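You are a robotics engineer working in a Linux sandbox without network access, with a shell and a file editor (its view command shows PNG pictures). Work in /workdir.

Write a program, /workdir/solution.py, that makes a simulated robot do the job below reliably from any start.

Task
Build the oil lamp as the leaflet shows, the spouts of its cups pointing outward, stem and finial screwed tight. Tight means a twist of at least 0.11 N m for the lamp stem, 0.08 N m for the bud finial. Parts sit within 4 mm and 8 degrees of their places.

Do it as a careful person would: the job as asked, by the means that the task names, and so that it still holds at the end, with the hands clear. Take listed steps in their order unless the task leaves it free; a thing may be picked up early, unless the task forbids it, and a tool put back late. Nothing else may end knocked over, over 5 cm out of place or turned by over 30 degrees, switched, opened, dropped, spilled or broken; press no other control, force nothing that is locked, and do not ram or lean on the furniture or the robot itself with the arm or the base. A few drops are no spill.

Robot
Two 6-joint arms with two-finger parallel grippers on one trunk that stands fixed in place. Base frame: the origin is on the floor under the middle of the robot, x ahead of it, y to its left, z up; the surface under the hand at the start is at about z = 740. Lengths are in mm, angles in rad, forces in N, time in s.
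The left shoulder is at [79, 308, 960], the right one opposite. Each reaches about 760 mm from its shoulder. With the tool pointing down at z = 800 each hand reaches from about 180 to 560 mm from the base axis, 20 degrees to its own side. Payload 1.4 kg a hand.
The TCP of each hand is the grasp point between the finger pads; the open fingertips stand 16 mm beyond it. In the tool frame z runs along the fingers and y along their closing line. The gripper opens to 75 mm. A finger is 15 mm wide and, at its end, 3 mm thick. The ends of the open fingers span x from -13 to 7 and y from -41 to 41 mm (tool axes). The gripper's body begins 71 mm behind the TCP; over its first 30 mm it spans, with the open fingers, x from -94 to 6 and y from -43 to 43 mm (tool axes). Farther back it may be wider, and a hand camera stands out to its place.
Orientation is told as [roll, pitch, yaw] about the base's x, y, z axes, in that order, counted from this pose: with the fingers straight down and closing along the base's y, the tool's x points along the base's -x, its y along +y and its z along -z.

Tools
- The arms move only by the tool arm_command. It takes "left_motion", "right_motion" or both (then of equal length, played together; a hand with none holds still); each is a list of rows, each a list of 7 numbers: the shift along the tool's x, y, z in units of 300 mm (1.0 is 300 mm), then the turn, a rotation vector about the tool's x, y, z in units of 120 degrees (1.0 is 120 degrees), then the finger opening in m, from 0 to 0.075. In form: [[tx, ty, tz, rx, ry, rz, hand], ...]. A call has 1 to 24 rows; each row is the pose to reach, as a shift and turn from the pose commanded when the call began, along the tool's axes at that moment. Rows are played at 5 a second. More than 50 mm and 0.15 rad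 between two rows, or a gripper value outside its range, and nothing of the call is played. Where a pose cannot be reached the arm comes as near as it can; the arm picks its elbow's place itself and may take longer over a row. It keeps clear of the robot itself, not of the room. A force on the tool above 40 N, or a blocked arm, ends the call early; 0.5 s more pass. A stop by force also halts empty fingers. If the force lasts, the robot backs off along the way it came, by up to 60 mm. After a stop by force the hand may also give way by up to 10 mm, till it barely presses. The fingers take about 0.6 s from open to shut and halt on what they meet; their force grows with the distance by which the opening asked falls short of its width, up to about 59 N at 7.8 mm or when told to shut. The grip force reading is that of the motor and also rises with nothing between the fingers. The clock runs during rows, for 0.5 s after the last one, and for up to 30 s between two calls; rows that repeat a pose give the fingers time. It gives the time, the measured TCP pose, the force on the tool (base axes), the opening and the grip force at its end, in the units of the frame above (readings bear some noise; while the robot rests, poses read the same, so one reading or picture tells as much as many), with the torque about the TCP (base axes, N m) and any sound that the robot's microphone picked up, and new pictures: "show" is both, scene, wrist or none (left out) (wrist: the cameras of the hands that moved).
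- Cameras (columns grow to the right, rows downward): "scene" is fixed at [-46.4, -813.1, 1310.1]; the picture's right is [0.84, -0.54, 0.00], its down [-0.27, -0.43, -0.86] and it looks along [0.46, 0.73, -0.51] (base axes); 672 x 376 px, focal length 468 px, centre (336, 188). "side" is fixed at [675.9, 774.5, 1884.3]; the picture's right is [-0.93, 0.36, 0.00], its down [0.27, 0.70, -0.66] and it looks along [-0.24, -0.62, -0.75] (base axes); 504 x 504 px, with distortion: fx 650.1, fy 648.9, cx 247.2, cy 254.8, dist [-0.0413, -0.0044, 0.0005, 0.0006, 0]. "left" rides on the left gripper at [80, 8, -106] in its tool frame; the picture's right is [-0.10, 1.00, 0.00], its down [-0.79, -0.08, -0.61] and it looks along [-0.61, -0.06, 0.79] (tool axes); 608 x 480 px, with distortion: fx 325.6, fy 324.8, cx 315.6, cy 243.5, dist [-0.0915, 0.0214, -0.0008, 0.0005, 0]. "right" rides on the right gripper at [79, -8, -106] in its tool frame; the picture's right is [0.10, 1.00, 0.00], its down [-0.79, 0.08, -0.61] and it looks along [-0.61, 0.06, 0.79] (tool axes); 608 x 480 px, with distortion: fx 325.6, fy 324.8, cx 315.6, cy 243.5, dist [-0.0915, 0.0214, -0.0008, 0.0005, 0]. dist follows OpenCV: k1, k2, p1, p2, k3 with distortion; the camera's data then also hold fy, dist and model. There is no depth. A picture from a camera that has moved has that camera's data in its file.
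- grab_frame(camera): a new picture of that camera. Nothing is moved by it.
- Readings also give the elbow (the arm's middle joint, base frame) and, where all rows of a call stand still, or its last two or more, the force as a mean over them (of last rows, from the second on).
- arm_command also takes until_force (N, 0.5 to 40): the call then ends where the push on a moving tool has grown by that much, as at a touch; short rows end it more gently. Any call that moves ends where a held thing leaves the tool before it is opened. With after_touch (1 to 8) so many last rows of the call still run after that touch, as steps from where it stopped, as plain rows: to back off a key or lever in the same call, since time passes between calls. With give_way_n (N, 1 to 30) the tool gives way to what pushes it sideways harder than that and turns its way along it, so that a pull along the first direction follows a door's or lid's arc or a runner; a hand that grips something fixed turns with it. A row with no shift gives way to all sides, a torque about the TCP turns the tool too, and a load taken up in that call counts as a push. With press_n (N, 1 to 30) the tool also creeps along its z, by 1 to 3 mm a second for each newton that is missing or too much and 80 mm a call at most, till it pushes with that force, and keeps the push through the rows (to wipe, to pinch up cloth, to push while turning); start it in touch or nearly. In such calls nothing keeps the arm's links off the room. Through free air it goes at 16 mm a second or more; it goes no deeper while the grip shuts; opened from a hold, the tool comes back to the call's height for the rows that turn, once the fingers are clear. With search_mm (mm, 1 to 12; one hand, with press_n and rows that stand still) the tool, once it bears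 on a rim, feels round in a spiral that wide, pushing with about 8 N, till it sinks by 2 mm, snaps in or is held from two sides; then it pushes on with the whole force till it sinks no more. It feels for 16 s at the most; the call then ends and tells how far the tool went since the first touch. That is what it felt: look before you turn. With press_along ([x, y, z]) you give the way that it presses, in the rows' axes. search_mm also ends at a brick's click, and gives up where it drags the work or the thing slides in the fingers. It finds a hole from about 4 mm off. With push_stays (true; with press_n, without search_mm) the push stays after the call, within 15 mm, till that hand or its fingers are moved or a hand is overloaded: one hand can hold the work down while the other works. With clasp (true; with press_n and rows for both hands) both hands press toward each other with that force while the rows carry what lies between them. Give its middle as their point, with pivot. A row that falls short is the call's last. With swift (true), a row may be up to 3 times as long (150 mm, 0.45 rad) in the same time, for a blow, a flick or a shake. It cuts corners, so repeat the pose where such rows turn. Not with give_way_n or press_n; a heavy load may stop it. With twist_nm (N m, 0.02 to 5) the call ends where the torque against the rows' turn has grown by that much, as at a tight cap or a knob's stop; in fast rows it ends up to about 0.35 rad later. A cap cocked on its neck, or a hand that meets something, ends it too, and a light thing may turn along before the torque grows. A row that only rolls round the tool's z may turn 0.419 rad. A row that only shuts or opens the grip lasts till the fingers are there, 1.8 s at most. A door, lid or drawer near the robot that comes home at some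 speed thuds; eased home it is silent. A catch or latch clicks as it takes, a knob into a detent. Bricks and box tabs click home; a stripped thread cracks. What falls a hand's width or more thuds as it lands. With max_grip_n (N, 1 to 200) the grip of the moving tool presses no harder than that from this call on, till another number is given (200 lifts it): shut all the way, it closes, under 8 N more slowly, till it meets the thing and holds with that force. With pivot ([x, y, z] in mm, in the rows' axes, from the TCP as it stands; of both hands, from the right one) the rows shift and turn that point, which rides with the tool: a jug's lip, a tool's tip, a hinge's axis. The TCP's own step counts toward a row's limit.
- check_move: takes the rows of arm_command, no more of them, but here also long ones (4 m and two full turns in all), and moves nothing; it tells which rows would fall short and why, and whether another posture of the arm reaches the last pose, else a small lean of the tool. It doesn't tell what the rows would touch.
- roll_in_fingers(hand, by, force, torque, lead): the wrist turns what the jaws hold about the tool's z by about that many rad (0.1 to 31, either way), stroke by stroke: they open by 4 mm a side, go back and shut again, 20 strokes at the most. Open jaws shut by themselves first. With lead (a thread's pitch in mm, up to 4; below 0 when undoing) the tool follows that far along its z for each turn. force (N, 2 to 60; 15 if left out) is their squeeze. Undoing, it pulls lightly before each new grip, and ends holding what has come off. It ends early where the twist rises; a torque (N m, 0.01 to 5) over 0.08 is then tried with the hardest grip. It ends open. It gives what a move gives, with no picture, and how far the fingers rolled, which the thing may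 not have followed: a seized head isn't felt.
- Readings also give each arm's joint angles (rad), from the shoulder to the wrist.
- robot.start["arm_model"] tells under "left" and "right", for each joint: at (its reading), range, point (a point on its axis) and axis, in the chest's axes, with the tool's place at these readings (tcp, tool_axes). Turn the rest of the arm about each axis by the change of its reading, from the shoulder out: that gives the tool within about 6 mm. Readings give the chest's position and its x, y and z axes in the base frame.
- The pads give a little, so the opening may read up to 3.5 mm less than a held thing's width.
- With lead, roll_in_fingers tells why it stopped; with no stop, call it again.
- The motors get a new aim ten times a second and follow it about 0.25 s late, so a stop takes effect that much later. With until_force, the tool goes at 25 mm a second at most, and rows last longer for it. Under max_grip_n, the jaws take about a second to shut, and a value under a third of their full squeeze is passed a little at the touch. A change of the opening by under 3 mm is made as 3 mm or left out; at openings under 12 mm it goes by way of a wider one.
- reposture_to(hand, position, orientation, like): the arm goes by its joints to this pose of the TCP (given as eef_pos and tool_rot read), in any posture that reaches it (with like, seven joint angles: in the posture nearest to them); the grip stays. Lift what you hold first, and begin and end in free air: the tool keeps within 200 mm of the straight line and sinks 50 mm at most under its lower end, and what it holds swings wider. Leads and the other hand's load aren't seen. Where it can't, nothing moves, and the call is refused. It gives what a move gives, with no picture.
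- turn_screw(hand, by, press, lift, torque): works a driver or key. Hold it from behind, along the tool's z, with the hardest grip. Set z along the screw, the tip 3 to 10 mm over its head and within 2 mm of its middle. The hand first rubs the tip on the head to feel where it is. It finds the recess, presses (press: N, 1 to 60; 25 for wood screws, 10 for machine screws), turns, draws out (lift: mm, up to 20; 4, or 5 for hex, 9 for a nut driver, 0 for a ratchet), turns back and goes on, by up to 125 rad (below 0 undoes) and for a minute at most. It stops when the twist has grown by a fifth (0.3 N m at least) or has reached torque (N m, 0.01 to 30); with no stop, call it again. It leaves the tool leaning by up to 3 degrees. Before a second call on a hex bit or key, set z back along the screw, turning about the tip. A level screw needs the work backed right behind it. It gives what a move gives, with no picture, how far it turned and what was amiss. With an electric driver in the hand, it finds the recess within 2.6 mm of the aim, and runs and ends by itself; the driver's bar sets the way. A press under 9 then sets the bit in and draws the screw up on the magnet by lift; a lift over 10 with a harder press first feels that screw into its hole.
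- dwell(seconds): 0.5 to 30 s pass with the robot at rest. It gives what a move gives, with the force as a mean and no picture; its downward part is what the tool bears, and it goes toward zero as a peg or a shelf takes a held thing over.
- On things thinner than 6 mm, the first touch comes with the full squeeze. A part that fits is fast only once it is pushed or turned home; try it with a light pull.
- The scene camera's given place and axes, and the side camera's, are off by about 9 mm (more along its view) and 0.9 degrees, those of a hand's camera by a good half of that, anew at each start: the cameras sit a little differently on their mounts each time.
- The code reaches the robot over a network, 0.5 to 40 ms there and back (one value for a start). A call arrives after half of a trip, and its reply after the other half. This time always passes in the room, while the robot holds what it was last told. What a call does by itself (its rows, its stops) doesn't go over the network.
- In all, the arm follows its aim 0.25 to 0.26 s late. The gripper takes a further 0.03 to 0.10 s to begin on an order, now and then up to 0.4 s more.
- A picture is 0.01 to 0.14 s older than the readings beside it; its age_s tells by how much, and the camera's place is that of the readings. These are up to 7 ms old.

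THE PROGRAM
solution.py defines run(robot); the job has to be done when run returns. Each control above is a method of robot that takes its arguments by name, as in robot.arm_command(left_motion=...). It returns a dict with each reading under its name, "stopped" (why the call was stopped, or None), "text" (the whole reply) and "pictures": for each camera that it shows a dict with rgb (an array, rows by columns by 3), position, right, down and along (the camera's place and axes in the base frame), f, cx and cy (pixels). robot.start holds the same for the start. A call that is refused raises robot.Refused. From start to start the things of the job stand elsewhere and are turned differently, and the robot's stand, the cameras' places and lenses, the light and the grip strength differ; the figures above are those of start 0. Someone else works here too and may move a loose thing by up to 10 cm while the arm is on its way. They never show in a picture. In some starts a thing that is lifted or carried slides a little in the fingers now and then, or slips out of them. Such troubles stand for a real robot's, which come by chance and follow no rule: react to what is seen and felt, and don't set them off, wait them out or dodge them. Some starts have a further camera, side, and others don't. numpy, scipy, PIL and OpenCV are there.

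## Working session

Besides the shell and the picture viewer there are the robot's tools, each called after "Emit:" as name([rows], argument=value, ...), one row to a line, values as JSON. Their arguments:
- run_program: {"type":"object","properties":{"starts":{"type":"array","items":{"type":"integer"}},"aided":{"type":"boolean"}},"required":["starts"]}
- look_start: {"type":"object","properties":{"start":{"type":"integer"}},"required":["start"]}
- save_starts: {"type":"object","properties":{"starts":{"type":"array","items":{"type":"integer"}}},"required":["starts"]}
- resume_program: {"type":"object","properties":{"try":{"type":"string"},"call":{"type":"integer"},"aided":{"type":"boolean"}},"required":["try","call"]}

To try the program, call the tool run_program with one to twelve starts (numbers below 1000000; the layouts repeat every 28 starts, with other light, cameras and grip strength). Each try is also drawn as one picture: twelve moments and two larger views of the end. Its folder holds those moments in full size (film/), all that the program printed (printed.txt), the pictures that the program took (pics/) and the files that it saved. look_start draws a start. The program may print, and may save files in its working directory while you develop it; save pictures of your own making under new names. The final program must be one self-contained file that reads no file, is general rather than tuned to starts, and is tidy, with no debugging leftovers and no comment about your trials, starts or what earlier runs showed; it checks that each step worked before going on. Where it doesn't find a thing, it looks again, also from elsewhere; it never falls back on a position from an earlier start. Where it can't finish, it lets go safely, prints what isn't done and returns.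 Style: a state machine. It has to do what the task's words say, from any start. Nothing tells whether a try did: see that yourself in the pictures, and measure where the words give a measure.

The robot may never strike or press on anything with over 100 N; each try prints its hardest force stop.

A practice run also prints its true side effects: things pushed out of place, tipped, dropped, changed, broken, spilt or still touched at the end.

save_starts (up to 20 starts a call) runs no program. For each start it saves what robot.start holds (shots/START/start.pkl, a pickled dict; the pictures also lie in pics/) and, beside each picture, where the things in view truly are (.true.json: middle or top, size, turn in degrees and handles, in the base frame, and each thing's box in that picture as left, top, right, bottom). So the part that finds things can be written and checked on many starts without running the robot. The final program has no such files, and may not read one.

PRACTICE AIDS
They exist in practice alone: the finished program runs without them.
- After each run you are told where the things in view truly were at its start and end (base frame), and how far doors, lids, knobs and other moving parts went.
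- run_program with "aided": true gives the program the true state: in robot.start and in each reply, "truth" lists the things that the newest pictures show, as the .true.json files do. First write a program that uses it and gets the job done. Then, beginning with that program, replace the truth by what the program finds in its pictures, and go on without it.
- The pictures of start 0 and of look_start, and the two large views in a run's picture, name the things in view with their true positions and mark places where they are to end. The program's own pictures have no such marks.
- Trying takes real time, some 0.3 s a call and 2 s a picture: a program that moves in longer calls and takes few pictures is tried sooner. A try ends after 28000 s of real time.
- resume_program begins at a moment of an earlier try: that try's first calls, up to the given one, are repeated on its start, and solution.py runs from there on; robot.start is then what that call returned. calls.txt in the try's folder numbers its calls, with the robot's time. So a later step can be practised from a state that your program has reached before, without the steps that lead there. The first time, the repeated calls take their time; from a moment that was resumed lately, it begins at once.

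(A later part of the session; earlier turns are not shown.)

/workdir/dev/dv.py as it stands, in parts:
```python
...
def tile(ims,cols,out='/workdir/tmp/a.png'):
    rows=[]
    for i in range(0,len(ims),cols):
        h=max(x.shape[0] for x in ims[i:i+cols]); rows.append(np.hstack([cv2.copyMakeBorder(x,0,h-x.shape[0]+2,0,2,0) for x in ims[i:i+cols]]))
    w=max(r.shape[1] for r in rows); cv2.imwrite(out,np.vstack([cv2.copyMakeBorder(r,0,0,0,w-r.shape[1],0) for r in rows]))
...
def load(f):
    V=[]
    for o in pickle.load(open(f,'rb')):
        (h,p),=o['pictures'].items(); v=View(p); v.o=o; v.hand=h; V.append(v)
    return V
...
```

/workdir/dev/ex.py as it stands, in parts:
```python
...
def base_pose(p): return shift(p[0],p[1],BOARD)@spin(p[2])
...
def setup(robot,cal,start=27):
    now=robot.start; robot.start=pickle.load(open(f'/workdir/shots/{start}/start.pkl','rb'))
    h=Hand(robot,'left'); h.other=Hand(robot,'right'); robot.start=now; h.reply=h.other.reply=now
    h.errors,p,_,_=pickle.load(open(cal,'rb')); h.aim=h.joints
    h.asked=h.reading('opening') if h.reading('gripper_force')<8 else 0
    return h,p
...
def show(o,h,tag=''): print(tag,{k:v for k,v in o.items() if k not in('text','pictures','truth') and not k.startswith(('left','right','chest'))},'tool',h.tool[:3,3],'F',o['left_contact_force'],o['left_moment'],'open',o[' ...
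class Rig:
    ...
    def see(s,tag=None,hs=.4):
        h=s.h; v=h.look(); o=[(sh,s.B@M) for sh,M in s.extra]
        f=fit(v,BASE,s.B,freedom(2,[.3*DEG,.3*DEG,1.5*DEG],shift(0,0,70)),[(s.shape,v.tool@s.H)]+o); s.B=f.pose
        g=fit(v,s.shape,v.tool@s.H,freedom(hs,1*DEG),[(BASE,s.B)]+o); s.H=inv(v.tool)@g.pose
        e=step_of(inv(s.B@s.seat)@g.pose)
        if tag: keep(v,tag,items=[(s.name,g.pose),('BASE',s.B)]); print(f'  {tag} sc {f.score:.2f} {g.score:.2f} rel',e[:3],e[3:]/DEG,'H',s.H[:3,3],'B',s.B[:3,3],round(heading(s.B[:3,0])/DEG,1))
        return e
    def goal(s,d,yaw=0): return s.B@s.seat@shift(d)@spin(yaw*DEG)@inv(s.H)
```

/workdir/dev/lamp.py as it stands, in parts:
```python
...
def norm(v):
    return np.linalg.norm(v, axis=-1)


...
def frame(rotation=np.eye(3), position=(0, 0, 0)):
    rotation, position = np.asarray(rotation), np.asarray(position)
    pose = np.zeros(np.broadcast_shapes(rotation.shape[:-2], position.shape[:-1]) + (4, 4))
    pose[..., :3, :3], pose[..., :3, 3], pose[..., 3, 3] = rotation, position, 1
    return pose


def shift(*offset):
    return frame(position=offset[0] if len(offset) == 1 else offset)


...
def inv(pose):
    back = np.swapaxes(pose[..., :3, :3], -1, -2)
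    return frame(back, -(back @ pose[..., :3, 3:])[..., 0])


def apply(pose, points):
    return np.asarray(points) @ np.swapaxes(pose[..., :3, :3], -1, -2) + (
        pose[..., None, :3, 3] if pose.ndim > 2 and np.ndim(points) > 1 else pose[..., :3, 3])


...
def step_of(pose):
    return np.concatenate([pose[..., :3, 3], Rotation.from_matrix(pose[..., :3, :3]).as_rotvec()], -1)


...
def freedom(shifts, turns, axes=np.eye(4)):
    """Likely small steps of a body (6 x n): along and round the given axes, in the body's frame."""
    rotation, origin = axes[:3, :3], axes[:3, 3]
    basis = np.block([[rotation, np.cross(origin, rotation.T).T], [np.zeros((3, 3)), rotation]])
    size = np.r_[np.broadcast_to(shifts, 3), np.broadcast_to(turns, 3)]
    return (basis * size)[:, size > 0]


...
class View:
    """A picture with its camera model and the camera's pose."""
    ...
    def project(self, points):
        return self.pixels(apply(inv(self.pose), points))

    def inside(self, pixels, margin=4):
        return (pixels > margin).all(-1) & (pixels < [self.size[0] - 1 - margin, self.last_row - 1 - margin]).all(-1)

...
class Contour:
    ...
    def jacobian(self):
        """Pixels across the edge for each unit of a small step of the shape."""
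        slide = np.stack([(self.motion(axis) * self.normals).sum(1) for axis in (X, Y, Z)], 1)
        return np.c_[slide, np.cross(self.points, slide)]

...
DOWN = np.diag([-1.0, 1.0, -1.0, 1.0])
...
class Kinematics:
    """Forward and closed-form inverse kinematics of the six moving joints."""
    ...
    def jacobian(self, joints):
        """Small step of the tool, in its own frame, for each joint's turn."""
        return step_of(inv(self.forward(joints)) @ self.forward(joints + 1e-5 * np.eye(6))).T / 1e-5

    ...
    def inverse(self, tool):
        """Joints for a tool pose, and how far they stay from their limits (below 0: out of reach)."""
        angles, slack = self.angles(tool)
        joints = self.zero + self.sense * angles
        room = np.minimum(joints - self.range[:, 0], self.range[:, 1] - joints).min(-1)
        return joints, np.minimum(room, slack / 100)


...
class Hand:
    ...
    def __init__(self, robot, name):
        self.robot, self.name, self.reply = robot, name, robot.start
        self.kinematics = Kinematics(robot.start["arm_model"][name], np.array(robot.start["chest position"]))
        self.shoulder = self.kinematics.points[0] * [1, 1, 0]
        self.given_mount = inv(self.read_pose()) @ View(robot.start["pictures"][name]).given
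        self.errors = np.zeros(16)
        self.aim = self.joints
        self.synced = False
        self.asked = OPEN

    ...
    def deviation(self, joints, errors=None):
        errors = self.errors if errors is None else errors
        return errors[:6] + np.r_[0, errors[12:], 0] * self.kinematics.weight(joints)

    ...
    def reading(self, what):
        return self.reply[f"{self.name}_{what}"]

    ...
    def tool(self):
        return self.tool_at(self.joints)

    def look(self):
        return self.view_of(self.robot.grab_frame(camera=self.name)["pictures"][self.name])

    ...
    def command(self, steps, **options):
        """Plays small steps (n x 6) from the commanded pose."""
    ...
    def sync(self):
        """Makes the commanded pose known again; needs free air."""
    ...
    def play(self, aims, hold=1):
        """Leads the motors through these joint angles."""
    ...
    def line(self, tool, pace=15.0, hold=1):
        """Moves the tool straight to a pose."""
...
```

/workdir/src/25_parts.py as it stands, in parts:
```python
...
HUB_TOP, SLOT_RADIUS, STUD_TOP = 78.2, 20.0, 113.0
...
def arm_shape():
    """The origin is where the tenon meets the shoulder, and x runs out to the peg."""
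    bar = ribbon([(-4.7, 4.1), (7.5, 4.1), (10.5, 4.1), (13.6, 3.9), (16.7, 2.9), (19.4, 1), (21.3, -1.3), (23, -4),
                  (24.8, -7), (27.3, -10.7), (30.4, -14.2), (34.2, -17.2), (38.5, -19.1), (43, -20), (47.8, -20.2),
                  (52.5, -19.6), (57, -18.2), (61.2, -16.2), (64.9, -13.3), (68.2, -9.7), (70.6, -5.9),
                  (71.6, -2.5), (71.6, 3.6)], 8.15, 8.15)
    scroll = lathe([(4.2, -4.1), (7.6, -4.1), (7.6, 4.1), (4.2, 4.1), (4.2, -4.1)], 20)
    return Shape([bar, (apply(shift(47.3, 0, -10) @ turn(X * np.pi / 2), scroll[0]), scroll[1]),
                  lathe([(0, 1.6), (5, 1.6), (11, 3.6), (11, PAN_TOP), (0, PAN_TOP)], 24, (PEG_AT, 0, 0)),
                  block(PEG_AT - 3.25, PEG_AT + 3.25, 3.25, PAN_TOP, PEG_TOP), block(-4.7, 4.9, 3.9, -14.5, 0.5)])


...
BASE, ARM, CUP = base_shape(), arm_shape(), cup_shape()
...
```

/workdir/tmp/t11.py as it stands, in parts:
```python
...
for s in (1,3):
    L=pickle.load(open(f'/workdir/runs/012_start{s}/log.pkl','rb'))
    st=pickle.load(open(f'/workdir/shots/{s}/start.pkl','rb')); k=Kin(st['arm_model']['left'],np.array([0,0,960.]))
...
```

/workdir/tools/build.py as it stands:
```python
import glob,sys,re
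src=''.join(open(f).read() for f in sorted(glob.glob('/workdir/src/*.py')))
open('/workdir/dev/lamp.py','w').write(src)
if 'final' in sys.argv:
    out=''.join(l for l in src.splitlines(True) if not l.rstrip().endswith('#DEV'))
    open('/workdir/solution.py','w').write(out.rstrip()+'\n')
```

View /workdir/tmp/a.png

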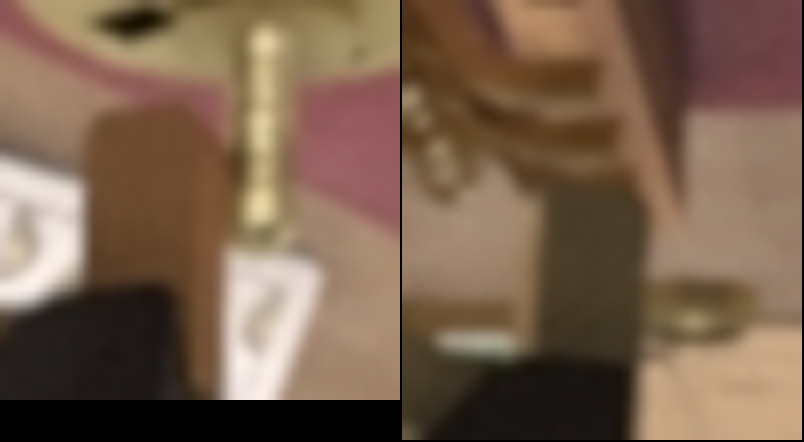

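```bash
cd /workdir && sed -i 's/block(-4.7, 4.9, 3.9, -14.5, 0.5)/block(-4.7, 4.9, 3.9, -15.5, 0.5)/' src/25_parts.py && python tools/build.py && cat > solution.py <<'E'
import sys; sys.path.insert(0,'/workdir/dev')
from ex import *
def run(robot):
    sys.stdout=open('out.txt','w',buffering=1)
    h,p=setup(robot,'/workdir/tmp/cal27.pkl'); H=pickle.load(open('/workdir/tmp/H.pkl','rb'))
    g=Rig(h,base_pose(p),ARM,H,'ARM',shift(19.5,0,HUB_TOP)); h.sync()
    for k,(dx,dy) in enumerate([(0,0),(2,0),(-2,0),(0,2),(0,-2),(2,2),(-2,-2),(3,0),(-3,0),(0,3),(0,-3),(0,0)]):
        print('TRY',dx,dy)
        h.line(g.goal([dx,dy,45])); h.sync(); g.see(); h.line(g.goal([dx,dy,20]),5)
        g.see('hover')
        h.command(np.zeros((2,6)),press_n=10,search_mm=4); show(h.reply,h); g.see('down')
        h.aim=h.joints
        h.line(shift(0,0,30)@h.tool,4)
E
```

```text
(no output)
```

Emit:
resume_program(try="runs/016_start27", call=67)

```text
start 27: the program ran to its end; ended at 372 s after 96 calls; force stops 0; side effects: diya arm4 is still touched; picture: runs/018_start27/film.png
truly, at the start (base frame, mm): lamp arm middle [404.0, 384.0, 780.0], turned 0.0 degrees; oil cup middle [328.0, -64.0, 762.0], turned 114.0 degrees; lamp arm middle [404.0, 342.0, 780.0], turned 0.0 degrees; oil cup middle [386.0, -342.0, 753.0], turned 20.0 degrees; lamp arm middle [404.0, 300.0, 780.0], turned 0.0 degrees; oil cup middle [240.0, -226.0, 762.0], turned -63.0 degrees; lamp arm middle [404.0, 258.0, 780.0], turned 0.0 degrees; oil cup middle [501.0, 88.0, 762.0], turned 64.0 degrees; lamp arm middle [404.0, 216.0, 780.0], turned 0.0 degrees; oil cup middle [246.0, -39.0, 762.0], turned -84.0 degrees; locking collar middle [239.0, 289.0, 757.0], turned 126.0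 degrees; top dish middle [434.0, -201.0, 761.0], turned -169.0 degrees; lamp stem middle [236.0, 43.0, 761.0], turned 129.0 degrees; bud finial middle [416.0, -38.0, 760.0], turned -150.0 degrees; oil lamp base middle [375.0, 50.0, 805.0], turned -90.0 degrees; red felt board middle [365.0, 50.0, 762.0], turned -90.0 degrees
truly, at the end (base frame, mm): lamp arm middle [404.0, 384.0, 780.0], turned 0.0 degrees; oil cup middle [328.0, -65.0, 762.0], turned 114.0 degrees; lamp arm middle [404.0, 342.0, 780.0], turned 0.0 degrees; oil cup middle [386.0, -342.0, 753.0], turned 20.0 degrees; lamp arm middle [404.0, 300.0, 780.0], turned 0.0 degrees; oil cup middle [240.0, -227.0, 762.0], turned -63.0 degrees; lamp arm middle [404.0, 258.0, 780.0], turned 0.0 degrees; oil cup middle [501.0, 87.0, 762.0], turned 64.0 degrees; lamp arm middle [429.0, 49.0, 848.0], turned 0.0 degrees; oil cup middle [246.0, -39.0, 762.0], turned -84.0 degrees; locking collar middle [239.0, 289.0, 757.0], turned 126.0 degrees; top dish middle [434.0, -201.0, 761.0], turned -169.0 degrees; lamp stem middle [238.0, 44.0, 760.0], turned 53.0 degrees; bud finial middle [418.0, -40.0, 760.0], turned -63.0 degrees; oil lamp base middle [375.0, 49.0, 805.0], turned -90.0 degrees; red felt board middle [365.0, 50.0, 762.0], turned -90.0 degrees
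```

```bash
cd /workdir && d=$(ls -d runs/*_start27 | tail -1); echo $d; grep -v settle $d/out.txt | cut -c1-330 | sed "s/{'stopped': None, //"; tail -1 $d/calls.txt
```

```text
runs/018_start27
TRY 0 0
  hover sc 0.69 0.53 rel [-1.03 -0.01 21.11] [ 0.21  0.14 -0.31] H [ 3.18  0.14 16.14] B [368.76  45.07 750.3 ] -0.8
 'time': 114.4, 'the left tool went since the first touch': [-0.1, -0.4, -0.1]} tool [390.15  44.09 859.03] F [-0.6, 1.9, 6.9] [0.0, 0.07, 0.04] open 7.4 57.0
  down sc 0.69 0.58 rel [-1.12 -1.52 15.86] [-1.92 -0.48 -1.13] H [ 3.14  0.16 16.18] B [369.19  45.48 748.69] -0.7
TRY 2 0
  hover sc 0.67 0.51 rel [-0.5   2.62 16.02] [ 1.27  0.57 -0.35] H [ 3.15  0.07 16.21] B [369.69  45.59 750.4 ] -0.6
 'time': 137.3, 'the left tool went since the first touch': [0.0, -0.5, 0.1]} tool [391.3   46.74 859.24] F [2.0, 0.3, 6.9] [0.04, 0.12, 0.02] open 7.4 56.8
  down sc 0.69 0.49 rel [-0.19  1.74 16.  ] [-0.97 -0.26 -0.61] H [ 3.14  0.12 16.21] B [369.45  45.16 749.12] -0.8
TRY -2 0
  hover sc 0.69 0.54 rel [-3.45 -0.85 19.95] [ 0.66 -0.15 -0.77] H [ 3.15  0.28 16.23] B [370.7   47.59 749.47] -0.4
 'time': 160.3, 'the left tool went since the first touch': [0.5, -0.1, -0.1]} tool [388.58  44.72 858.91] F [2.5, -1.8, 9.0] [0.03, 0.12, 0.03] open 7.4 56.7
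  down sc 0.69 0.57 rel [-3.42 -0.39 15.89] [ 0.14  0.78 -0.59] H [ 3.1   0.2  16.23] B [369.61  45.93 748.87] -0.7
TRY 0 2
  hover sc 0.69 0.50 rel [-1.31  2.85 17.8 ] [ 0.19  0.36 -0.16] H [ 3.16  0.06 16.22] B [370.99  47.43 750.17] -0.4
 'time': 183.5, 'the left tool went since the first touch': [0.1, -0.5, 0.0]} tool [391.49  46.36 859.18] F [2.2, -1.1, 8.6] [0.07, 0.11, -0.03] open 7.4 57.3
  down sc 0.68 0.49 rel [ 0.01  1.72 15.99] [-0.74 -0.69  0.05] H [ 3.18  0.11 16.2 ] B [369.5   45.32 748.98] -0.7
TRY 0 -2
  hover sc 0.70 0.58 rel [-3.73 -2.04 16.14] [ 0.37  0.68 -0.4 ] H [ 3.19  0.   16.17] B [371.07  46.75 750.36] -0.4
 'time': 206.9, 'the left tool went since the first touch': [0.2, -0.4, 0.0]} tool [388.09  42.11 859.21] F [0.8, 0.5, 7.9] [0.01, 0.11, 0.01] open 7.4 57.2
  down sc 0.68 0.57 rel [-3.46 -2.55 16.02] [-1.17 -0.34  0.25] H [ 3.19 -0.07 16.17] B [369.17  44.64 749.03] -0.8
TRY 2 2
  hover sc 0.69 0.51 rel [ 0.86  3.1  17.52] [ 0.29  0.13 -0.31] H [ 3.23  0.1  16.15] B [370.44  46.36 750.15] -0.5
 'time': 230.0, 'the left tool went since the first touch': [0.1, -0.6, 0.0]} tool [392.94  46.5  858.97] F [1.2, -0.1, 7.4] [0.04, 0.06, 0.04] open 7.4 57.1
  down sc 0.68 0.51 rel [ 1.33  2.18 16.04] [-0.76  0.2   0.3 ] H [ 3.2   0.11 16.15] B [369.37  44.87 749.02] -0.9
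TRY -2 -2
  hover sc 0.70 0.52 rel [-2.81 -3.   20.1 ] [ 0.06 -0.09 -0.23] H [ 3.25  0.07 16.11] B [370.48  46.62 749.98] -0.4
 'time': 253.2, 'the left tool went since the first touch': [0.1, -0.5, 0.0]} tool [389.6   40.5  859.35] F [3.2, -1.8, 8.5] [0.06, 0.1, 0.09] open 7.4 56.5
  down sc 0.69 0.55 rel [-1.94 -3.95 16.06] [-1.49 -0.06 -0.06] H [ 3.24  0.02 16.11] B [369.08  44.63 748.86] -0.8
TRY 3 0
  hover sc 0.68 0.52 rel [ 3.19  1.63 19.62] [ 0.32  0.09 -0.12] H [ 3.25  0.08 16.09] B [370.22  46.21 749.61] -0.5
 'time': 276.5, 'the left tool went since the first touch': [0.3, -0.2, 0.0]} tool [396.86  45.77 859.1 ] F [0.6, -1.0, 9.1] [0.06, 0.05, -0.02] open 7.4 57.0
  down sc 0.67 0.51 rel [ 4.36  0.64 16.1 ] [-1.02  0.57 -0.34] H [ 3.24  0.1  16.08] B [369.84  45.57 748.74] -0.7
TRY -3 0
  hover sc 0.70 0.54 rel [-2.95  2.5  16.22] [ 0.76  0.6  -0.1 ] H [ 3.28  0.12 16.05] B [369.07  43.77 750.58] -0.8
 'time': 299.7, 'the left tool went since the first touch': [0.0, -0.5, 0.0]} tool [388.57  46.08 859.41] F [0.9, 0.5, 7.4] [0.06, 0.1, 0.0] open 7.4 56.8
  down sc 0.68 0.53 rel [-3.04  1.94 16.2 ] [-1.33 -0.33 -0.82] H [ 3.27  0.26 16.04] B [369.27  44.42 749.02] -0.9
TRY 0 3
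  hover sc 0.69 0.51 rel [-0.53  3.2  18.91] [ 0.11 -0.12 -0.05] H [ 3.32  0.12 16.02] B [370.07  45.82 749.57] -0.6
 'time': 323.0, 'the left tool went since the first touch': [0.5, -0.3, 0.0]} tool [392.27  47.87 858.92] F [4.3, -2.4, 11.8] [0.07, 0.06, 0.02] open 7.4 57.7
  down sc 0.67 0.50 rel [-0.39  2.79 16.21] [-1.02  1.16 -0.52] H [ 3.33  0.17 16.  ] B [369.85  45.52 748.69] -0.7
TRY 0 -3
  hover sc 0.69 0.51 rel [ 1.32 -2.17 20.89] [ 0.17 -0.38  0.05] H [ 3.38  0.1  15.93] B [368.93  44.06 749.55] -0.9
 'time': 346.4, 'the left tool went since the first touch': [-0.1, -0.3, -0.1]} tool [398.18  37.49 859.52] F [-0.5, 2.1, 5.7] [0.05, 0.06, 0.02] open 7.4 56.8
  down sc 0.67 0.54 rel [ 6.86 -6.57 16.26] [-1.83 -0.64 -0.3 ] H [ 3.3   0.03 15.96] B [369.05  44.22 748.93] -0.9
TRY 0 0
  hover sc 0.71 0.53 rel [-3.32  1.96 16.26] [ 0.97  0.68 -0.38] H [ 3.3   0.19 16.02] B [370.78  45.51 750.71] -0.6
 'time': 369.9, 'the left tool went since the first touch': [0.0, -0.5, 0.0]} tool [388.07  44.99 859.3 ] F [1.7, 0.2, 8.8] [0.02, 0.09, -0.01] open 7.4 56.6
  down sc 0.68 0.54 rel [-3.3   1.44 16.12] [-1.27 -0.3  -0.13] H [ 3.3   0.3  16.02] B [369.24  44.2  748.97] -0.9
163 372.3 s arm_command
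```

```bash
cd /workdir && cat > solution.py <<'E'
import sys; sys.path.insert(0,'/workdir/dev')
from ex import *
def run(robot):
    sys.stdout=open('out.txt','w',buffering=1)
    h,p=setup(robot,'/workdir/tmp/cal27.pkl'); H=pickle.load(open('/workdir/tmp/H.pkl','rb'))
    g=Rig(h,base_pose(p),ARM,H,'ARM',shift(19.5,0,HUB_TOP)); h.sync()
    h.line(g.goal([0,0,45])); rng=np.random.default_rng(0); L=[]
    q00=h.joints
    for k in range(150):
        q=h.joints; J=[0,3,4,5] if k<100 else [1,2]
        s=np.where(abs(q-q00)>0.02,np.sign(q00-q),rng.choice([-1,1],6)); amp=np.zeros(6); amp[J]=(s*(h.DRAG*rng.uniform(0.7,1.3,6)+rng.uniform(0,0.008,6)))[J]
        n=1+k%3
        h.play(np.array([q+amp]*n+[q+np.sign(amp)*np.maximum(abs(amp)-h.DRAG,0)]),0)
        d=dict(q=q,amp=amp,n=n,q1=h.joints,raw=np.array(h.reading('joint angles')))
        if k%100<40:
            v=h.look(); f=fit(v,BASE,g.B,freedom(2,.5*DEG,shift(0,0,70)),[(ARM,v.tool@H)]); d.update(B=f.pose,tool=v.tool,qv=v.joints)
        L.append(d)
    pickle.dump(L,open('log.pkl','wb'))
E
cat > tmp/t14.py <<'E'
import sys,glob; sys.path.insert(0,'/workdir/dev')
from ex import *
L=pickle.load(open(sorted(glob.glob('/workdir/runs/*_start27'))[-1]+'/log.pkl','rb'))
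im=np.full((700,1500,3),255,np.uint8)
for j in range(6):
    ox,oy=250+500*(j%3),175+350*(j//3)
    for a in range(-30,31,5): cv2.line(im,(ox+a*7,oy-150),(ox+a*7,oy+150),(225,225,225) if a else (0,0,0))
    for a in range(-20,21,5): cv2.line(im,(ox-210,oy+a*7),(ox+210,oy+a*7),(225,225,225) if a else (0,0,0))
    for d in L:
        cv2.circle(im,(int(ox+d['amp'][j]*7e3),int(oy-(d['q1']-d['q'])[j]*7e3)),3,[(255,0,0),(0,160,0),(0,0,255)][d['n']-1],-1)
    cv2.putText(im,f'j{j+1}',(ox-200,oy-130),0,.6,(0,0,0))
cv2.imwrite('/workdir/tmp/a.png',im)
st=pickle.load(open('/workdir/shots/27/start.pkl','rb')); k=Kinematics(st['arm_model']['left'],np.array([0,0,960.]))
for part in (L[:40],L[100:140]):
  B0=part[0]['B']; E=[]
  for d in part:
    true=B0@inv(d['B'])@d['tool']; E.append((k.inverse(true)[0]-k.inverse(d['tool'])[0])*1e3)
  E=np.array(E); E-=E.mean(0)
  for d,e in list(zip(part,E))[:16]: print((d['amp']*1e3).round().astype(int),((d['q1']-d['q'])*1e3).round(1),e.round(1))
  print(E.std(0))
E
```

```text
(no output)
```

Emit:
resume_program(try="runs/016_start27", call=67)

```text
start 27: the program ran to its end; ended at 268 s after 232 calls; force stops 0; side effects: diya arm4 is still touched; picture: runs/019_start27/film.png
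truly, at the start (base frame, mm): lamp arm middle [404.0, 384.0, 780.0], turned 0.0 degrees; oil cup middle [328.0, -64.0, 762.0], turned 114.0 degrees; lamp arm middle [404.0, 342.0, 780.0], turned 0.0 degrees; oil cup middle [386.0, -342.0, 753.0], turned 20.0 degrees; lamp arm middle [404.0, 300.0, 780.0], turned 0.0 degrees; oil cup middle [240.0, -226.0, 762.0], turned -63.0 degrees; lamp arm middle [404.0, 258.0, 780.0], turned 0.0 degrees; oil cup middle [501.0, 88.0, 762.0], turned 64.0 degrees; lamp arm middle [404.0, 216.0, 780.0], turned 0.0 degrees; oil cup middle [246.0, -39.0, 762.0], turned -84.0 degrees; locking collar middle [239.0, 289.0, 757.0], turned 126.0 degrees; top dish middle [434.0, -201.0, 761.0], turned -169.0 degrees; lamp stem middle [236.0, 43.0, 761.0], turned 129.0 degrees; bud finial middle [416.0, -38.0, 760.0], turned -150.0 degrees; oil lamp base middle [375.0, 50.0, 805.0], turned -90.0 degrees; red felt board middle [365.0, 50.0, 762.0], turned -90.0 degrees
truly, at the end (base frame, mm): lamp arm middle [404.0, 384.0, 780.0], turned 0.0 degrees; oil cup middle [328.0, -64.0, 762.0], turned 114.0 degrees; lamp arm middle [404.0, 342.0, 780.0], turned 0.0 degrees; oil cup middle [386.0, -342.0, 753.0], turned 20.0 degrees; lamp arm middle [404.0, 300.0, 780.0], turned 0.0 degrees; oil cup middle [240.0, -226.0, 762.0], turned -63.0 degrees; lamp arm middle [404.0, 258.0, 780.0], turned 0.0 degrees; oil cup middle [501.0, 88.0, 762.0], turned 64.0 degrees; lamp arm middle [429.0, 65.0, 846.0], turned 0.0 degrees; oil cup middle [246.0, -39.0, 762.0], turned -84.0 degrees; locking collar middle [239.0, 289.0, 757.0], turned 126.0 degrees; top dish middle [434.0, -201.0, 761.0], turned -169.0 degrees; lamp stem middle [238.0,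 44.0, 760.0], turned 53.0 degrees; bud finial middle [418.0, -39.0, 760.0], turned -63.0 degrees; oil lamp base middle [375.0, 50.0, 805.0], turned -90.0 degrees; red felt board middle [365.0, 50.0, 762.0], turned -90.0 degrees
```

```bash
cd /workdir && python tmp/t14.py
```

```text
[ 12   0   0 -21 -12 -18] [ 3.8 -0.   2.7 -6.3 -0.  -3.2] [-3.   0.7 -0.3  1.  -0.3 -1.1]
[ 11   0   0  18 -17  18] [ 3.5  1.8 -3.   6.2 -3.3  8.4] [-1.1  1.1 -0.9  1.1  1.4 -1.2]
[ 11   0   0 -18  15 -18] [ 3.2 -0.9  2.4 -9.1  5.  -6.8] [-1.9 -1.2  2.3 -0.2 -0.1 -0.4]
[ -8   0   0 -17  14   9] [-2.1 -0.   1.4 -8.1  0.8  0.8] [ 0.2  0.5 -0.5  1.6 -0.4 -0.4]
[  8   0   0 -14  20 -15] [ 1.8  0.8  0.  -4.5 10.8 -0.2] [-0.  -0.5  1.5  0.4  0.1  0.4]
[-12   0   0  20 -11  20] [-4.2 -0.5  1.6  6.6 -1.3  7.9] [ 2.8 -0.5  0.5  0.3  0.2 -0.1]
[ 15   0   0  17  20 -17] [ 5.2  0.9 -2.6  2.1  4.4 -4.7] [-2.4 -0.3 -0.   0.2 -1.3 -0.2]
[-11   0   0 -10 -18   9] [-3.4  1.4 -1.9  2.2 -4.7  1.6] [ 1.  -0.9  2.1 -1.1  0.1 -0.5]
[ 10   0   0 -23  13  12] [ 3.2 -1.5  2.6 -4.7  3.6  0.2] [-2.5 -0.6  0.8  1.3 -1.2 -1.4]
[-12   0   0  20  15  16] [-3.4  0.   0.2  3.   2.8  3.7] [ 1.5  0.3  0.5 -0.5 -1.1 -0.5]
[ -8   0   0 -20 -16 -21] [ -0.1  -0.1   0.5 -13.9  -2.1  -6.3] [ 1.2 -0.2 -0.1 -0.2  0.5  1.2]
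[-16   0   0  25  16  16] [-8.6 -1.5  2.3 10.3  2.3  2.6] [ 1.6  0.6 -1.2  1.  -1.   0.3]
[ 12   0   0 -16  13 -20] [ 4.2  1.  -2.1 -5.4  3.  -2.8] [-1.7 -0.9  2.1 -0.4 -1.   0.8]
[-14   0   0  11 -15  16] [-3.6  1.6 -2.   2.2 -1.1  3.4] [ 0.9  0.3 -1.   0.6  0.2  0.2]
[-14   0   0 -17 -10 -22] [ -7.1  -1.    2.   -4.4  -3.  -12.2] [ 2.6 -0.9  0.8  0.5  0.1  0.3]
[  8   0   0  19 -14 -22] [ 2.5  0.6 -1.3  4.1 -0.  -6.4] [ 0.   0.2 -0.3 -0.8  0.4  1. ]
[1.8  0.57 1.01 0.92 0.76 0.71]
[  0 -20 -20   0   0   0] [ 0.1 -1.7  1.6 -2.6 -0.7  0.2] [ 1.5  0.8 -1.3  0.9 -0.7  1.2]
[  0  31 -15   0   0   0] [-0.3  6.6 -2.5  1.1 -0.9 -0.5] [ 1.5  1.  -2.7  1.1  0.9  0.4]
[  0  16 -19   0   0   0] [ 0.3 -0.3 -0.3  0.6 -0.   0.3] [ 0.7  1.9 -3.4  0.9  0.1 -0.2]
[  0 -17 -22   0   0   0] [ 0.5 -0.8  0.4 -1.3  1.   0.6] [ 0.5  2.  -2.9  1.3 -0.3 -0.2]
[  0  22 -23   0   0   0] [ 0.6  1.  -3.4  0.9 -0.2 -1.4] [-0.   0.3 -1.7  0.4  0.3  0.3]
[  0 -19 -17   0   0   0] [-0.1  0.2 -1.1  0.9  0.  -0.1] [ 0.1  1.1 -2.   0.4  0.3  0.3]
[  0  27 -20   0   0   0] [-0.4  2.1 -0.8  0.2  0.2  1.5] [ 0.5  0.2 -1.9  1.2  0.5  0.1]
[  0 -24 -17   0   0   0] [ 1.3 -1.7 -3.3 -0.8  0.1 -0.4] [-0.2  1.8 -3.   1.2  0.5  0.4]
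[  0 -24 -13   0   0   0] [ 0.4  0.5 -0.9  0.4 -0.   0.4] [-0.3  2.5 -3.5  1.6  0.4  0.1]
[  0 -17 -22   0   0   0] [-0.3  0.3 -4.3  0.4 -0.1 -0.2] [-0.5 -0.   0.1 -0.8 -0.3 -0.1]
[  0 -22 -18   0   0   0] [-1.1 -1.1 -4.2 -1.9 -0.2 -0.8] [ 0.9  0.   0.1 -0.8  0.3  0.5]
[  0 -28 -15   0   0   0] [-0.1  0.3 -0.9  0.6  0.  -0.1] [ 0.4 -0.   0.7 -1.6 -0.5  0.4]
[  0 -30 -13   0   0   0] [  1.9   0.2 -10.7   3.    1.1   0.2] [-1.1  0.5  0.4 -1.1  0.2 -0.4]
[  0  18 -14   0   0   0] [-0.2 -0.   1.2 -1.2  0.  -0.2] [-0.9 -1.   1.3 -1.5  0.5 -0.1]
[  0  24 -23   0   0   0] [-0.5  0.1  0.3 -0.3 -0.1  1.5] [-0.5 -0.1 -0.5 -0.3  0.5 -0.7]
[  0  23 -19   0   0   0] [ 0.   0.1 -0.3 -0.9 -1.5 -2. ] [-0.9 -0.4  0.2  0.1  0.7 -1.1]
[0.74 0.92 1.65 0.98 0.38 0.49]
```

View /workdir/tmp/a.png

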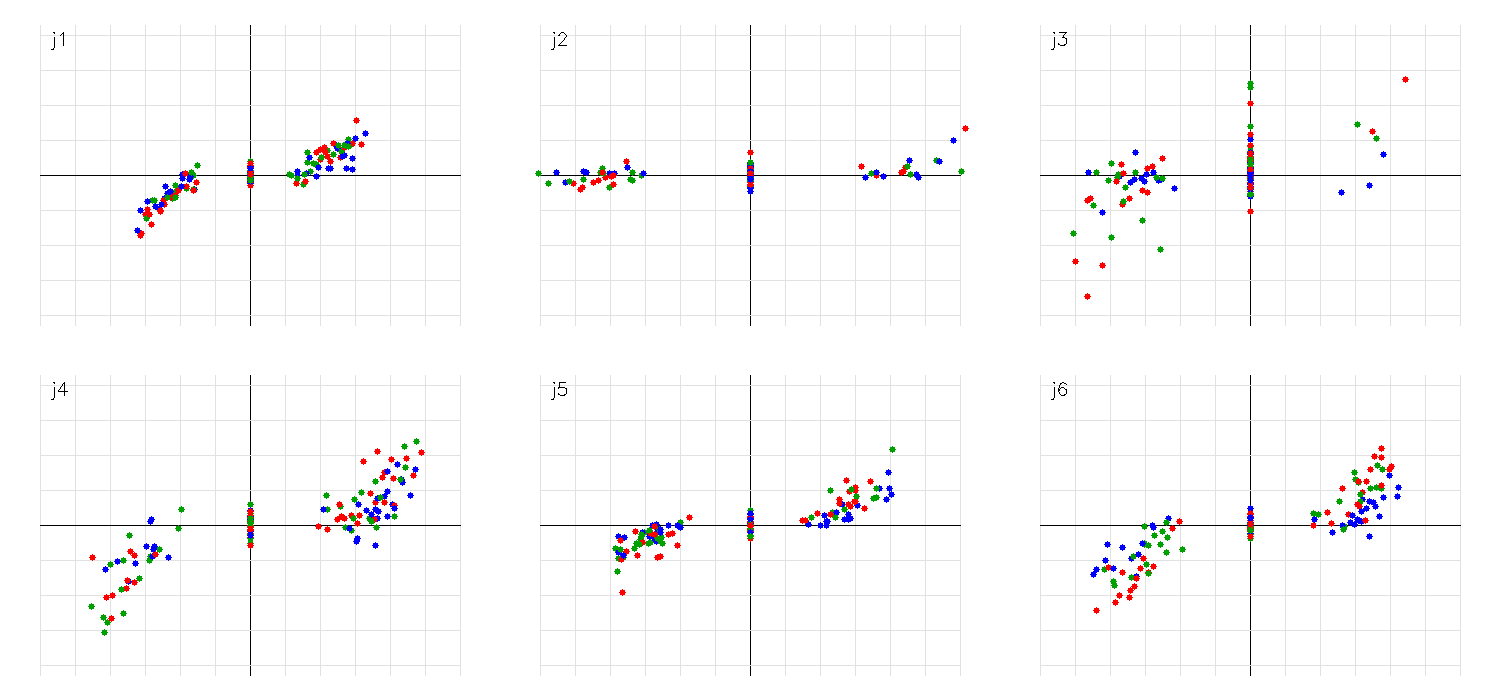

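```bash
cd /workdir && cat > tmp/t15.py <<'E'
import sys,glob; sys.path.insert(0,'/workdir/dev')
from ex import *
L=pickle.load(open(sorted(glob.glob('/workdir/runs/*_start27'))[-1]+'/log.pkl','rb'))
R=np.array([d['raw'][[0,1,3,4,5,6]] for d in L]); Q=np.array([d['q1'] for d in L]); A=np.array([d['amp'] for d in L])
print('ik-raw',((Q-R)*1e3).mean(0),((Q-R)*1e3).std(0))
print('view-raw',((np.array([d['qv'] for d in L[:40]])-R[:40])*1e3).std(0))
D=np.diff(R,axis=0)*1e3
print('still',[D[A[1:,j]==0,j].std().round(2) for j in range(6)])
print(((R[:100,2]-R[0,2])*1e3).round().astype(int)); print(((R[:100,1]-R[0,1])*1e3).round().astype(int)); print(((R[100:,0]-R[100,0])*1e3).round().astype(int))
for i in range(100,150): print((A[i,1:3]*1e3).round(),L[i]['n'],D[i-1,1:3].round(),end=' | ')
E
python tmp/t15.py
```

```text
ik-raw [ 0.33 -0.51  1.16 -0.42  0.07  0.17] [0.63 0.96 1.28 1.07 0.76 0.89]
view-raw [0.59 0.82 0.91 0.74 0.59 0.81]
still [np.float64(1.39), np.float64(0.67), np.float64(2.44), np.float64(0.75), np.float64(0.4), np.float64(0.47)]
[ 0  0  0  2  2  3  3  3  2  3  3  3  3  3  3  3  5  7  7  7  7  9 14 14 14 19 19 19 19 19 19 19 26 26 26 30 30 31 31 31 31 31 31 31 31 33 49 52 52 52 52 54 54 58 61 73 78 78 84 84 84 85 91 91 91 91
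 91 91 91 91 91 92 92 92 92 92 92 92 92 94 94 94 94 94 94 94 94 94 94 94 94 96 96 96 96 96 96 96 96 96]
[0 0 0 0 0 0 0 0 0 0 0 0 0 0 0 0 0 0 0 0 0 0 0 0 2 0 2 2 2 2 2 0 2 2 2 0 2 2 2 2 2 2 2 2 2 2 0 2 2 2 2 2 2 2 2 2 2 2 0 2 2 2 2 2 2 2 2 2 2 2 2 2 2 2 2 2 2 2 2 2 2 2 2 2 2 2 2 2 2 2 2 2 2 2 2 2 2 2 2
 2]
[ 0 -2  0  0  0  0  0  2  2  0  0  0  2  2  0  2  0  0  2  2  2  2  0  2  0  0  2  0  0 -2  0  0  0  0 -2 -2 -2  0  0  0  2  0  2  0 -2 -2 -2 -2 -2 -2]
[-20. -20.] 2 [0. 0.] | [ 31. -15.] 3 [4. 0.] | [ 16. -19.] 1 [0. 0.] | [-17. -22.] 2 [0. 0.] | [ 22. -23.] 3 [ 1. -4.] | [-19. -17.] 1 [-1.  0.] | [ 27. -20.] 2 [ 1. -1.] | [-24. -17.] 3 [ 0. -4.] | [-24. -13.] 1 [0. 0.] | [-17. -22.] 2 [ 0. -5.] | [-22. -18.] 3 [ 0. -5.] | [-28. -15.] 1 [0. 0.] | [-30. -13.] 2 [ 0. -9.] | [ 18. -14.] 3 [0. 0.] | [ 24. -23.] 1 [ 0. -2.] | [ 23. -19.] 2 [0. 2.] | [-25. -25.] 3 [  0. -14.] | [-23. -17.] 1 [0. 0.] | [-29. -19.] 2 [-1.  0.] | [ 22. -18.] 3 [1. 0.] | [-20. -13.] 1 [0. 0.] | [-21. -18.] 2 [ 0. -2.] | [-21. -18.] 3 [0. 0.] | [ 19. -21.] 1 [ 0. -5.] | [-16. -13.] 2 [0. 0.] | [-22. -15.] 3 [ 0. -2.] | [-18. -11.] 1 [0. 0.] | [-21. -13.] 2 [0. 0.] | [-19. -19.] 3 [0. 0.] | [-15. -15.] 1 [0. 0.] | [-24. -18.] 2 [-1. -3.] | [ 22. -23.] 3 [ 1. -5.] | [-26. -14.] 1 [0. 0.] | [-21. -25.] 2 [ 0. -9.] | [-18. -23.] 3 [  0. -14.] | [ 24. -16.] 1 [0. 2.] | [-17. -15.] 2 [ 0. -7.] | [-24. -12.] 3 [0. 0.] | [27. 17.] 1 [0. 0.] | [ 17. -20.] 2 [ 0. -9.] | [-19.  17.] 3 [0. 5.] | [23. 13.] 1 [0. 0.] | [-26.  18.] 2 [0. 5.] | [-20.  22.] 3 [ 0. 13.] | [ 18. -16.] 1 [0. 0.] | [ 30. -16.] 2 [2. 0.] | [ 16. -21.] 3 [  0. -11.] | [29. 19.] 1 [5. 0.] | [23. 15.] 2 [2. 9.] | [-21. -15.] 3 [-2. -2.] | 
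```

```bash
cd /workdir && cat >> dev/ex.py <<'E'
def tipjac(h,tip):
    q=h.joints; T0=h.tool; J=h.kinematics.jacobian(q+h.deviation(q)); w=T0[:3,:3]@J[3:]; v=T0[:3,:3]@J[:3]+np.cross(w.T,tip-T0[:3,3]).T
    return v,w
BREAK=np.array([.007,.026,.016,.0125,.011,.0125])
def align(g,tip,depth,off=(0,0),tol=.45,yaw=True,n=8,say=True):
    h=g.h; extra=np.zeros(6); last=None; log=[]
    rest=h.joints; h.play(rest[None],0)
    for i in range(n):
        g.see(); Pp=h.tool@g.H; S=g.B@g.seat; t=apply(Pp,tip); m=apply(S,np.add(tip,[*off,depth])); v,w=tipjac(h,t)
        ya=step_of(S@inv(Pp))[5] if yaw else 0
        x=np.linalg.solve(np.r_[v,w[2:]][:,[1,3,4,5]],np.r_[m-t,ya]); height=t[2]-m[2]
        err=(v[:,3:5]@x[1:3])[:2]; log.append(f'({err[0]:.1f},{err[1]:.1f},{ya/DEG:.1f},h{height:.1f})')
        if norm(err)<tol and abs(ya)<1*DEG or i==n-1: break
        d=np.r_[0,0,0,x[1:]]; d[abs(d)<[1,1,1,.0013,.0013,.008]]=0
        if last is not None:
            stuck=(last*d>0)&(abs(d)>.6*abs(last)); extra[stuck]+=.002; extra[last*d<0]=np.maximum(extra[last*d<0]-.001,-.003)
        last=d; q=h.joints; q[:3]=rest[:3]
        h.play(np.array([q+d+np.sign(d)*(BREAK+extra)]*2+[q+d]),0)
    if say: print('  align',*log)
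    return height,v
def lower(g,height,v,by=3):
    h=g.h; a=h.aim.copy(); s=-np.sign(v[2,1]); q=h.joints
    aims=np.tile(a,(4,1)); aims[:,1]=q[1]+s*np.linspace(.015,.02+(height+by)/abs(v[2,1]),4)
    h.play(aims,1)
E
cat > solution.py <<'E'
import sys; sys.path.insert(0,'/workdir/dev')
from ex import *
def run(robot):
    sys.stdout=open('out.txt','w',buffering=1)
    h,p=setup(robot,'/workdir/tmp/cal27.pkl'); H=pickle.load(open('/workdir/tmp/H.pkl','rb'))
    g=Rig(h,base_pose(p),ARM,H,'ARM',shift(19.5,0,HUB_TOP)); h.sync()
    for k,(dx,dy) in enumerate([(0,0)]*6+[(1,0),(-1,0),(0,1),(0,-1),(1.5,0),(-1.5,0),(0,1.5),(0,-1.5)]):
        print('TRY',dx,dy)
        h.line(g.goal([dx,dy,45])); g.see(); h.line(g.goal([dx+1.5,dy-1,23]),5)
        height,v=align(g,[0,0,-16],16,(dx,dy))
        lower(g,height,v); e=g.see(); print('  low',e[:3],e[3:]/DEG,h.reading('contact_force'),end='')
        h.line(g.goal([dx,dy,-6]),3); e=g.see(); print('  end',e[:3],h.reading('contact_force'))
        h.line(shift(0,0,30)@h.tool,4)
E
```

```text
(no output)
```

Emit:
resume_program(try="runs/016_start27", call=67)

```text
start 27: the program ran to its end; ended at 276 s after 227 calls; force stops 0; side effects: diya arm4 is still touched; picture: runs/020_start27/film.png
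truly, at the start (base frame, mm): lamp arm middle [404.0, 384.0, 780.0], turned 0.0 degrees; oil cup middle [328.0, -64.0, 762.0], turned 114.0 degrees; lamp arm middle [404.0, 342.0, 780.0], turned 0.0 degrees; oil cup middle [386.0, -342.0, 753.0], turned 20.0 degrees; lamp arm middle [404.0, 300.0, 780.0], turned 0.0 degrees; oil cup middle [240.0, -226.0, 762.0], turned -63.0 degrees; lamp arm middle [404.0, 258.0, 780.0], turned 0.0 degrees; oil cup middle [501.0, 88.0, 762.0], turned 64.0 degrees; lamp arm middle [404.0, 216.0, 780.0], turned 0.0 degrees; oil cup middle [246.0, -39.0, 762.0], turned -84.0 degrees; locking collar middle [239.0, 289.0, 757.0], turned 126.0 degrees; top dish middle [434.0, -201.0, 761.0], turned -169.0 degrees; lamp stem middle [236.0, 43.0, 761.0], turned 129.0 degrees; bud finial middle [416.0, -38.0, 760.0], turned -150.0 degrees; oil lamp base middle [375.0, 50.0, 805.0], turned -90.0 degrees; red felt board middle [365.0, 50.0, 762.0], turned -90.0 degrees
truly, at the end (base frame, mm): lamp arm middle [404.0, 384.0, 780.0], turned 0.0 degrees; oil cup middle [328.0, -64.0, 762.0], turned 114.0 degrees; lamp arm middle [404.0, 342.0, 780.0], turned 0.0 degrees; oil cup middle [386.0, -342.0, 753.0], turned 20.0 degrees; lamp arm middle [404.0, 300.0, 780.0], turned 0.0 degrees; oil cup middle [240.0, -226.0, 762.0], turned -63.0 degrees; lamp arm middle [404.0, 258.0, 780.0], turned 0.0 degrees; oil cup middle [501.0, 88.0, 762.0], turned 64.0 degrees; lamp arm middle [431.0, 52.0, 843.0], turned 0.0 degrees; oil cup middle [246.0, -39.0, 762.0], turned -84.0 degrees; locking collar middle [239.0, 289.0, 757.0], turned 126.0 degrees; top dish middle [434.0, -201.0, 761.0], turned -169.0 degrees; lamp stem middle [238.0,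 44.0, 760.0], turned 53.0 degrees; bud finial middle [417.0, -39.0, 760.0], turned -63.0 degrees; oil lamp base middle [375.0, 50.0, 805.0], turned -90.0 degrees; red felt board middle [365.0, 50.0, 762.0], turned -90.0 degrees
```

```bash
cd /workdir && d=$(ls -d runs/*_start27 | tail -1); echo $d; cat $d/out.txt | cut -c1-330; tail -1 $d/calls.txt
```

```text
runs/020_start27
TRY 0 0
  align (1.6,0.9,0.4,h8.6) (-0.1,1.8,0.4,h8.2) (-0.2,-0.3,0.5,h8.1)
  low [-0.1   0.33 14.55] [ 1.04  0.32 -0.56] [-1.9, 1.5, 1.6]  end [-0.09 -0.03  0.11] [2.9, -2.9, 8.1]
TRY 0 0
  align (0.0,-0.4,-0.2,h8.1)
  low [ 0.26  0.34 14.25] [ 0.35  0.93 -0.08] [-1.9, 0.8, 1.3]  end [0.16 0.35 0.03] [3.9, -1.7, 8.7]
TRY 0 0
  align (1.4,-0.6,0.2,h9.1) (0.0,0.5,0.3,h8.9) (-0.1,0.4,0.2,h8.9)
  low [ 0.34  0.19 14.13] [ 0.59  0.69 -0.52] [-3.7, 2.6, 0.1]  end [ 0.23 -0.1  -0.19] [3.6, -1.4, 7.8]
TRY 0 0
  align (1.0,-1.2,-0.0,h8.1) (-0.8,-0.1,-0.1,h7.5) (1.5,-1.4,-0.1,h7.6) (1.7,-0.9,0.1,h7.7) (-0.1,0.4,-0.1,h7.6)
  low [ 0.51  0.25 11.94] [-1.35  0.89  0.1 ] [-2.2, 2.0, -0.3]  end [ 0.57  0.25 -0.25] [1.9, -0.4, 6.5]
TRY 0 0
  align (1.3,-0.7,0.2,h6.5) (-0.8,1.0,0.2,h6.0) (-0.6,0.3,0.2,h6.0) (-0.5,0.2,0.1,h5.9) (-0.2,-0.2,0.2,h6.2)
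  low [ 0.37  0.1  14.12] [ 0.86  0.76 -0.21] [-2.1, 0.8, 0.8]  end [ 0.35 -0.13 -0.3 ] [3.2, -1.7, 5.2]
TRY 0 0
  align (0.9,-1.1,-0.1,h5.2) (0.6,-0.2,-0.1,h4.9) (-1.5,1.1,-0.2,h4.7) (0.0,0.1,-0.1,h4.3)
  low [ 0.02 -0.05 14.53] [0.19 0.77 0.13] [-1.6, 1.9, 1.1]  end [ 0.31  0.16 -0.16] [2.0, -1.8, 6.4]
TRY 1 0
  align (0.9,-1.6,0.1,h5.1) (-1.3,-0.0,0.1,h4.6) (0.7,-1.1,0.0,h4.8) (-0.5,1.8,0.1,h4.4) (-1.2,0.7,0.1,h4.2) (-0.6,0.2,-0.0,h4.3) (0.3,-0.2,0.1,h4.2)
  low [ 0.56 -0.02 11.37] [ 0.49  1.07 -0.09] [-4.1, 3.5, 0.1]  end [ 0.46 -0.02 -0.26] [4.3, -2.7, 5.5]
TRY -1 0
  align (1.0,0.2,0.6,h9.7) (0.8,0.1,0.2,h9.3) (-0.2,0.1,0.3,h9.4)
  low [ 0.21 -0.07 14.32] [ 1.28  0.47 -0.3 ] [-2.0, 2.4, 0.4]  end [ 0.37 -0.01 -0.39] [5.0, -2.4, 5.5]
TRY 0 1
  align (2.1,-3.0,0.1,h7.4) (0.3,-0.4,-0.0,h7.4) (0.2,-0.4,0.0,h7.3)
  low [ 0.23  1.32 15.66] [ 0.35  0.61 -0.13] [-0.8, -0.3, 0.4]  end [ 0.45  0.17 -0.45] [3.2, -2.4, 6.3]
TRY 0 -1
  align (-0.0,-0.9,-0.2,h11.3) (-1.1,0.2,-0.3,h10.8) (-0.1,-0.4,-0.2,h11.2)
  low [ 0.29 -0.91 14.3 ] [0.71 1.2  0.14] [-1.5, 0.8, 0.7]  end [ 0.68 -0.15 -0.57] [5.2, -1.8, 4.1]
TRY 1.5 0
  align (0.9,-1.1,-0.2,h5.3) (0.8,-0.3,-0.2,h5.0) (-1.0,1.0,-0.2,h4.9) (1.4,-1.0,-0.2,h5.5) (-1.2,0.7,-0.2,h4.8) (0.5,-0.2,-0.2,h4.9) (-0.0,0.0,-0.3,h4.6)
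  low [ 1.12 -0.01 13.17] [0.59 0.99 0.23] [-2.2, 1.2, -0.8]  end [ 1.05  0.08 -0.56] [5.0, -2.3, 7.1]
TRY -1.5 0
  align (1.5,-1.7,-0.0,h4.7) (-0.8,0.8,0.1,h4.4) (-0.5,0.6,0.1,h4.0) (-0.0,-0.4,0.0,h3.3)
  low [-1.52  0.31 15.05] [ 0.76  0.58 -0.1 ] [-3.1, 2.6, 0.2]  end [-1.71  0.58 14.95] [4.3, -1.1, 13.6]
TRY 0 1.5
  align (0.5,-1.7,0.3,h4.1) (-1.5,0.0,0.3,h3.9) (0.3,0.7,0.4,h4.4) (0.3,0.6,0.4,h4.3) (0.1,0.4,0.3,h4.4) (-0.7,-0.7,0.3,h4.3) (-0.1,0.1,0.3,h4.1)
  low [-0.1   1.84 15.01] [ 0.33  0.58 -0.39] [-1.5, 1.2, 1.5]  end [-0.43  1.93 14.97] [3.2, -2.1, 14.2]
TRY 0 -1.5
  align (0.5,-0.3,0.2,h5.7) (0.2,0.0,0.3,h5.5)
  low [-0.17 -1.17 14.89] [ 0.66  1.14 -0.36] [-0.4, 0.5, 0.4]  end [ 0.61 -0.16 -0.6 ] [5.3, -1.8, 4.8]
294 276.4 s arm_command
```

```bash
cd /workdir
cat > tmp/t16.py <<'E'
import sys; sys.path.insert(0,'/workdir/dev')
from ex import *
c=[]
for s in range(28):
    d=pickle.load(open(f'/workdir/shots/{s}/start.pkl','rb'))
    for cam in ('scene','side'):
        v=View(d['pictures'][cam])
        for h in ('left','right'):
            M=frame(Rotation.from_euler('xyz',d[h+'_tool_rot']).as_matrix(),d[h+'_eef_pos'])@DOWN
            uv=v.project(apply(M,[[120,0,-160],[-100,0,-200],[0,0,20]])); e=apply(inv(M),v.pose[:3,3])-[0,0,-100]
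            if v.inside(uv).all(): c.append((abs(e[1])/norm(e),v.focal[0]/norm(e),abs(e[0])/norm(e),s,cam,h,v,M))
ims=[]
for x in sorted(c,key=lambda x:-x[0]**3*x[1])[:3]:
    print(x[:6]); v,M=x[6:]
    A,B=np.meshgrid(np.arange(-130,140,.5),np.arange(-290,30,.5)); uv=v.project(apply(M,np.stack([A,0*A,B],-1)))
    im=np.clip(cv2.remap(v.rgb[:,:,::-1],uv.astype(np.float32),None,cv2.INTER_CUBIC)*1.7,0,255).astype(np.uint8)
    for a in range(-120,140,20):
        for b in range(-280,30,20): cv2.circle(im,((a+130)*2,(b+290)*2),3 if a==0 and b==0 else 1,(0,255,255) if a%100==0 or b%100==0 else (255,0,0),-1)
    ims.append(im)
tile(ims,3)
E
python tmp/t16.py
```

```text
(np.float64(0.9726859252293069), np.float64(0.6376053405092591), np.float64(0.04150324604675207), 26, 'scene', 'left')
(np.float64(0.8464596046848464), np.float64(0.8808662166048482), np.float64(0.4079419937820022), 1, 'scene', 'right')
(np.float64(0.9012928631176168), np.float64(0.7059860896997399), np.float64(0.12492428336360696), 3, 'side', 'left')
```

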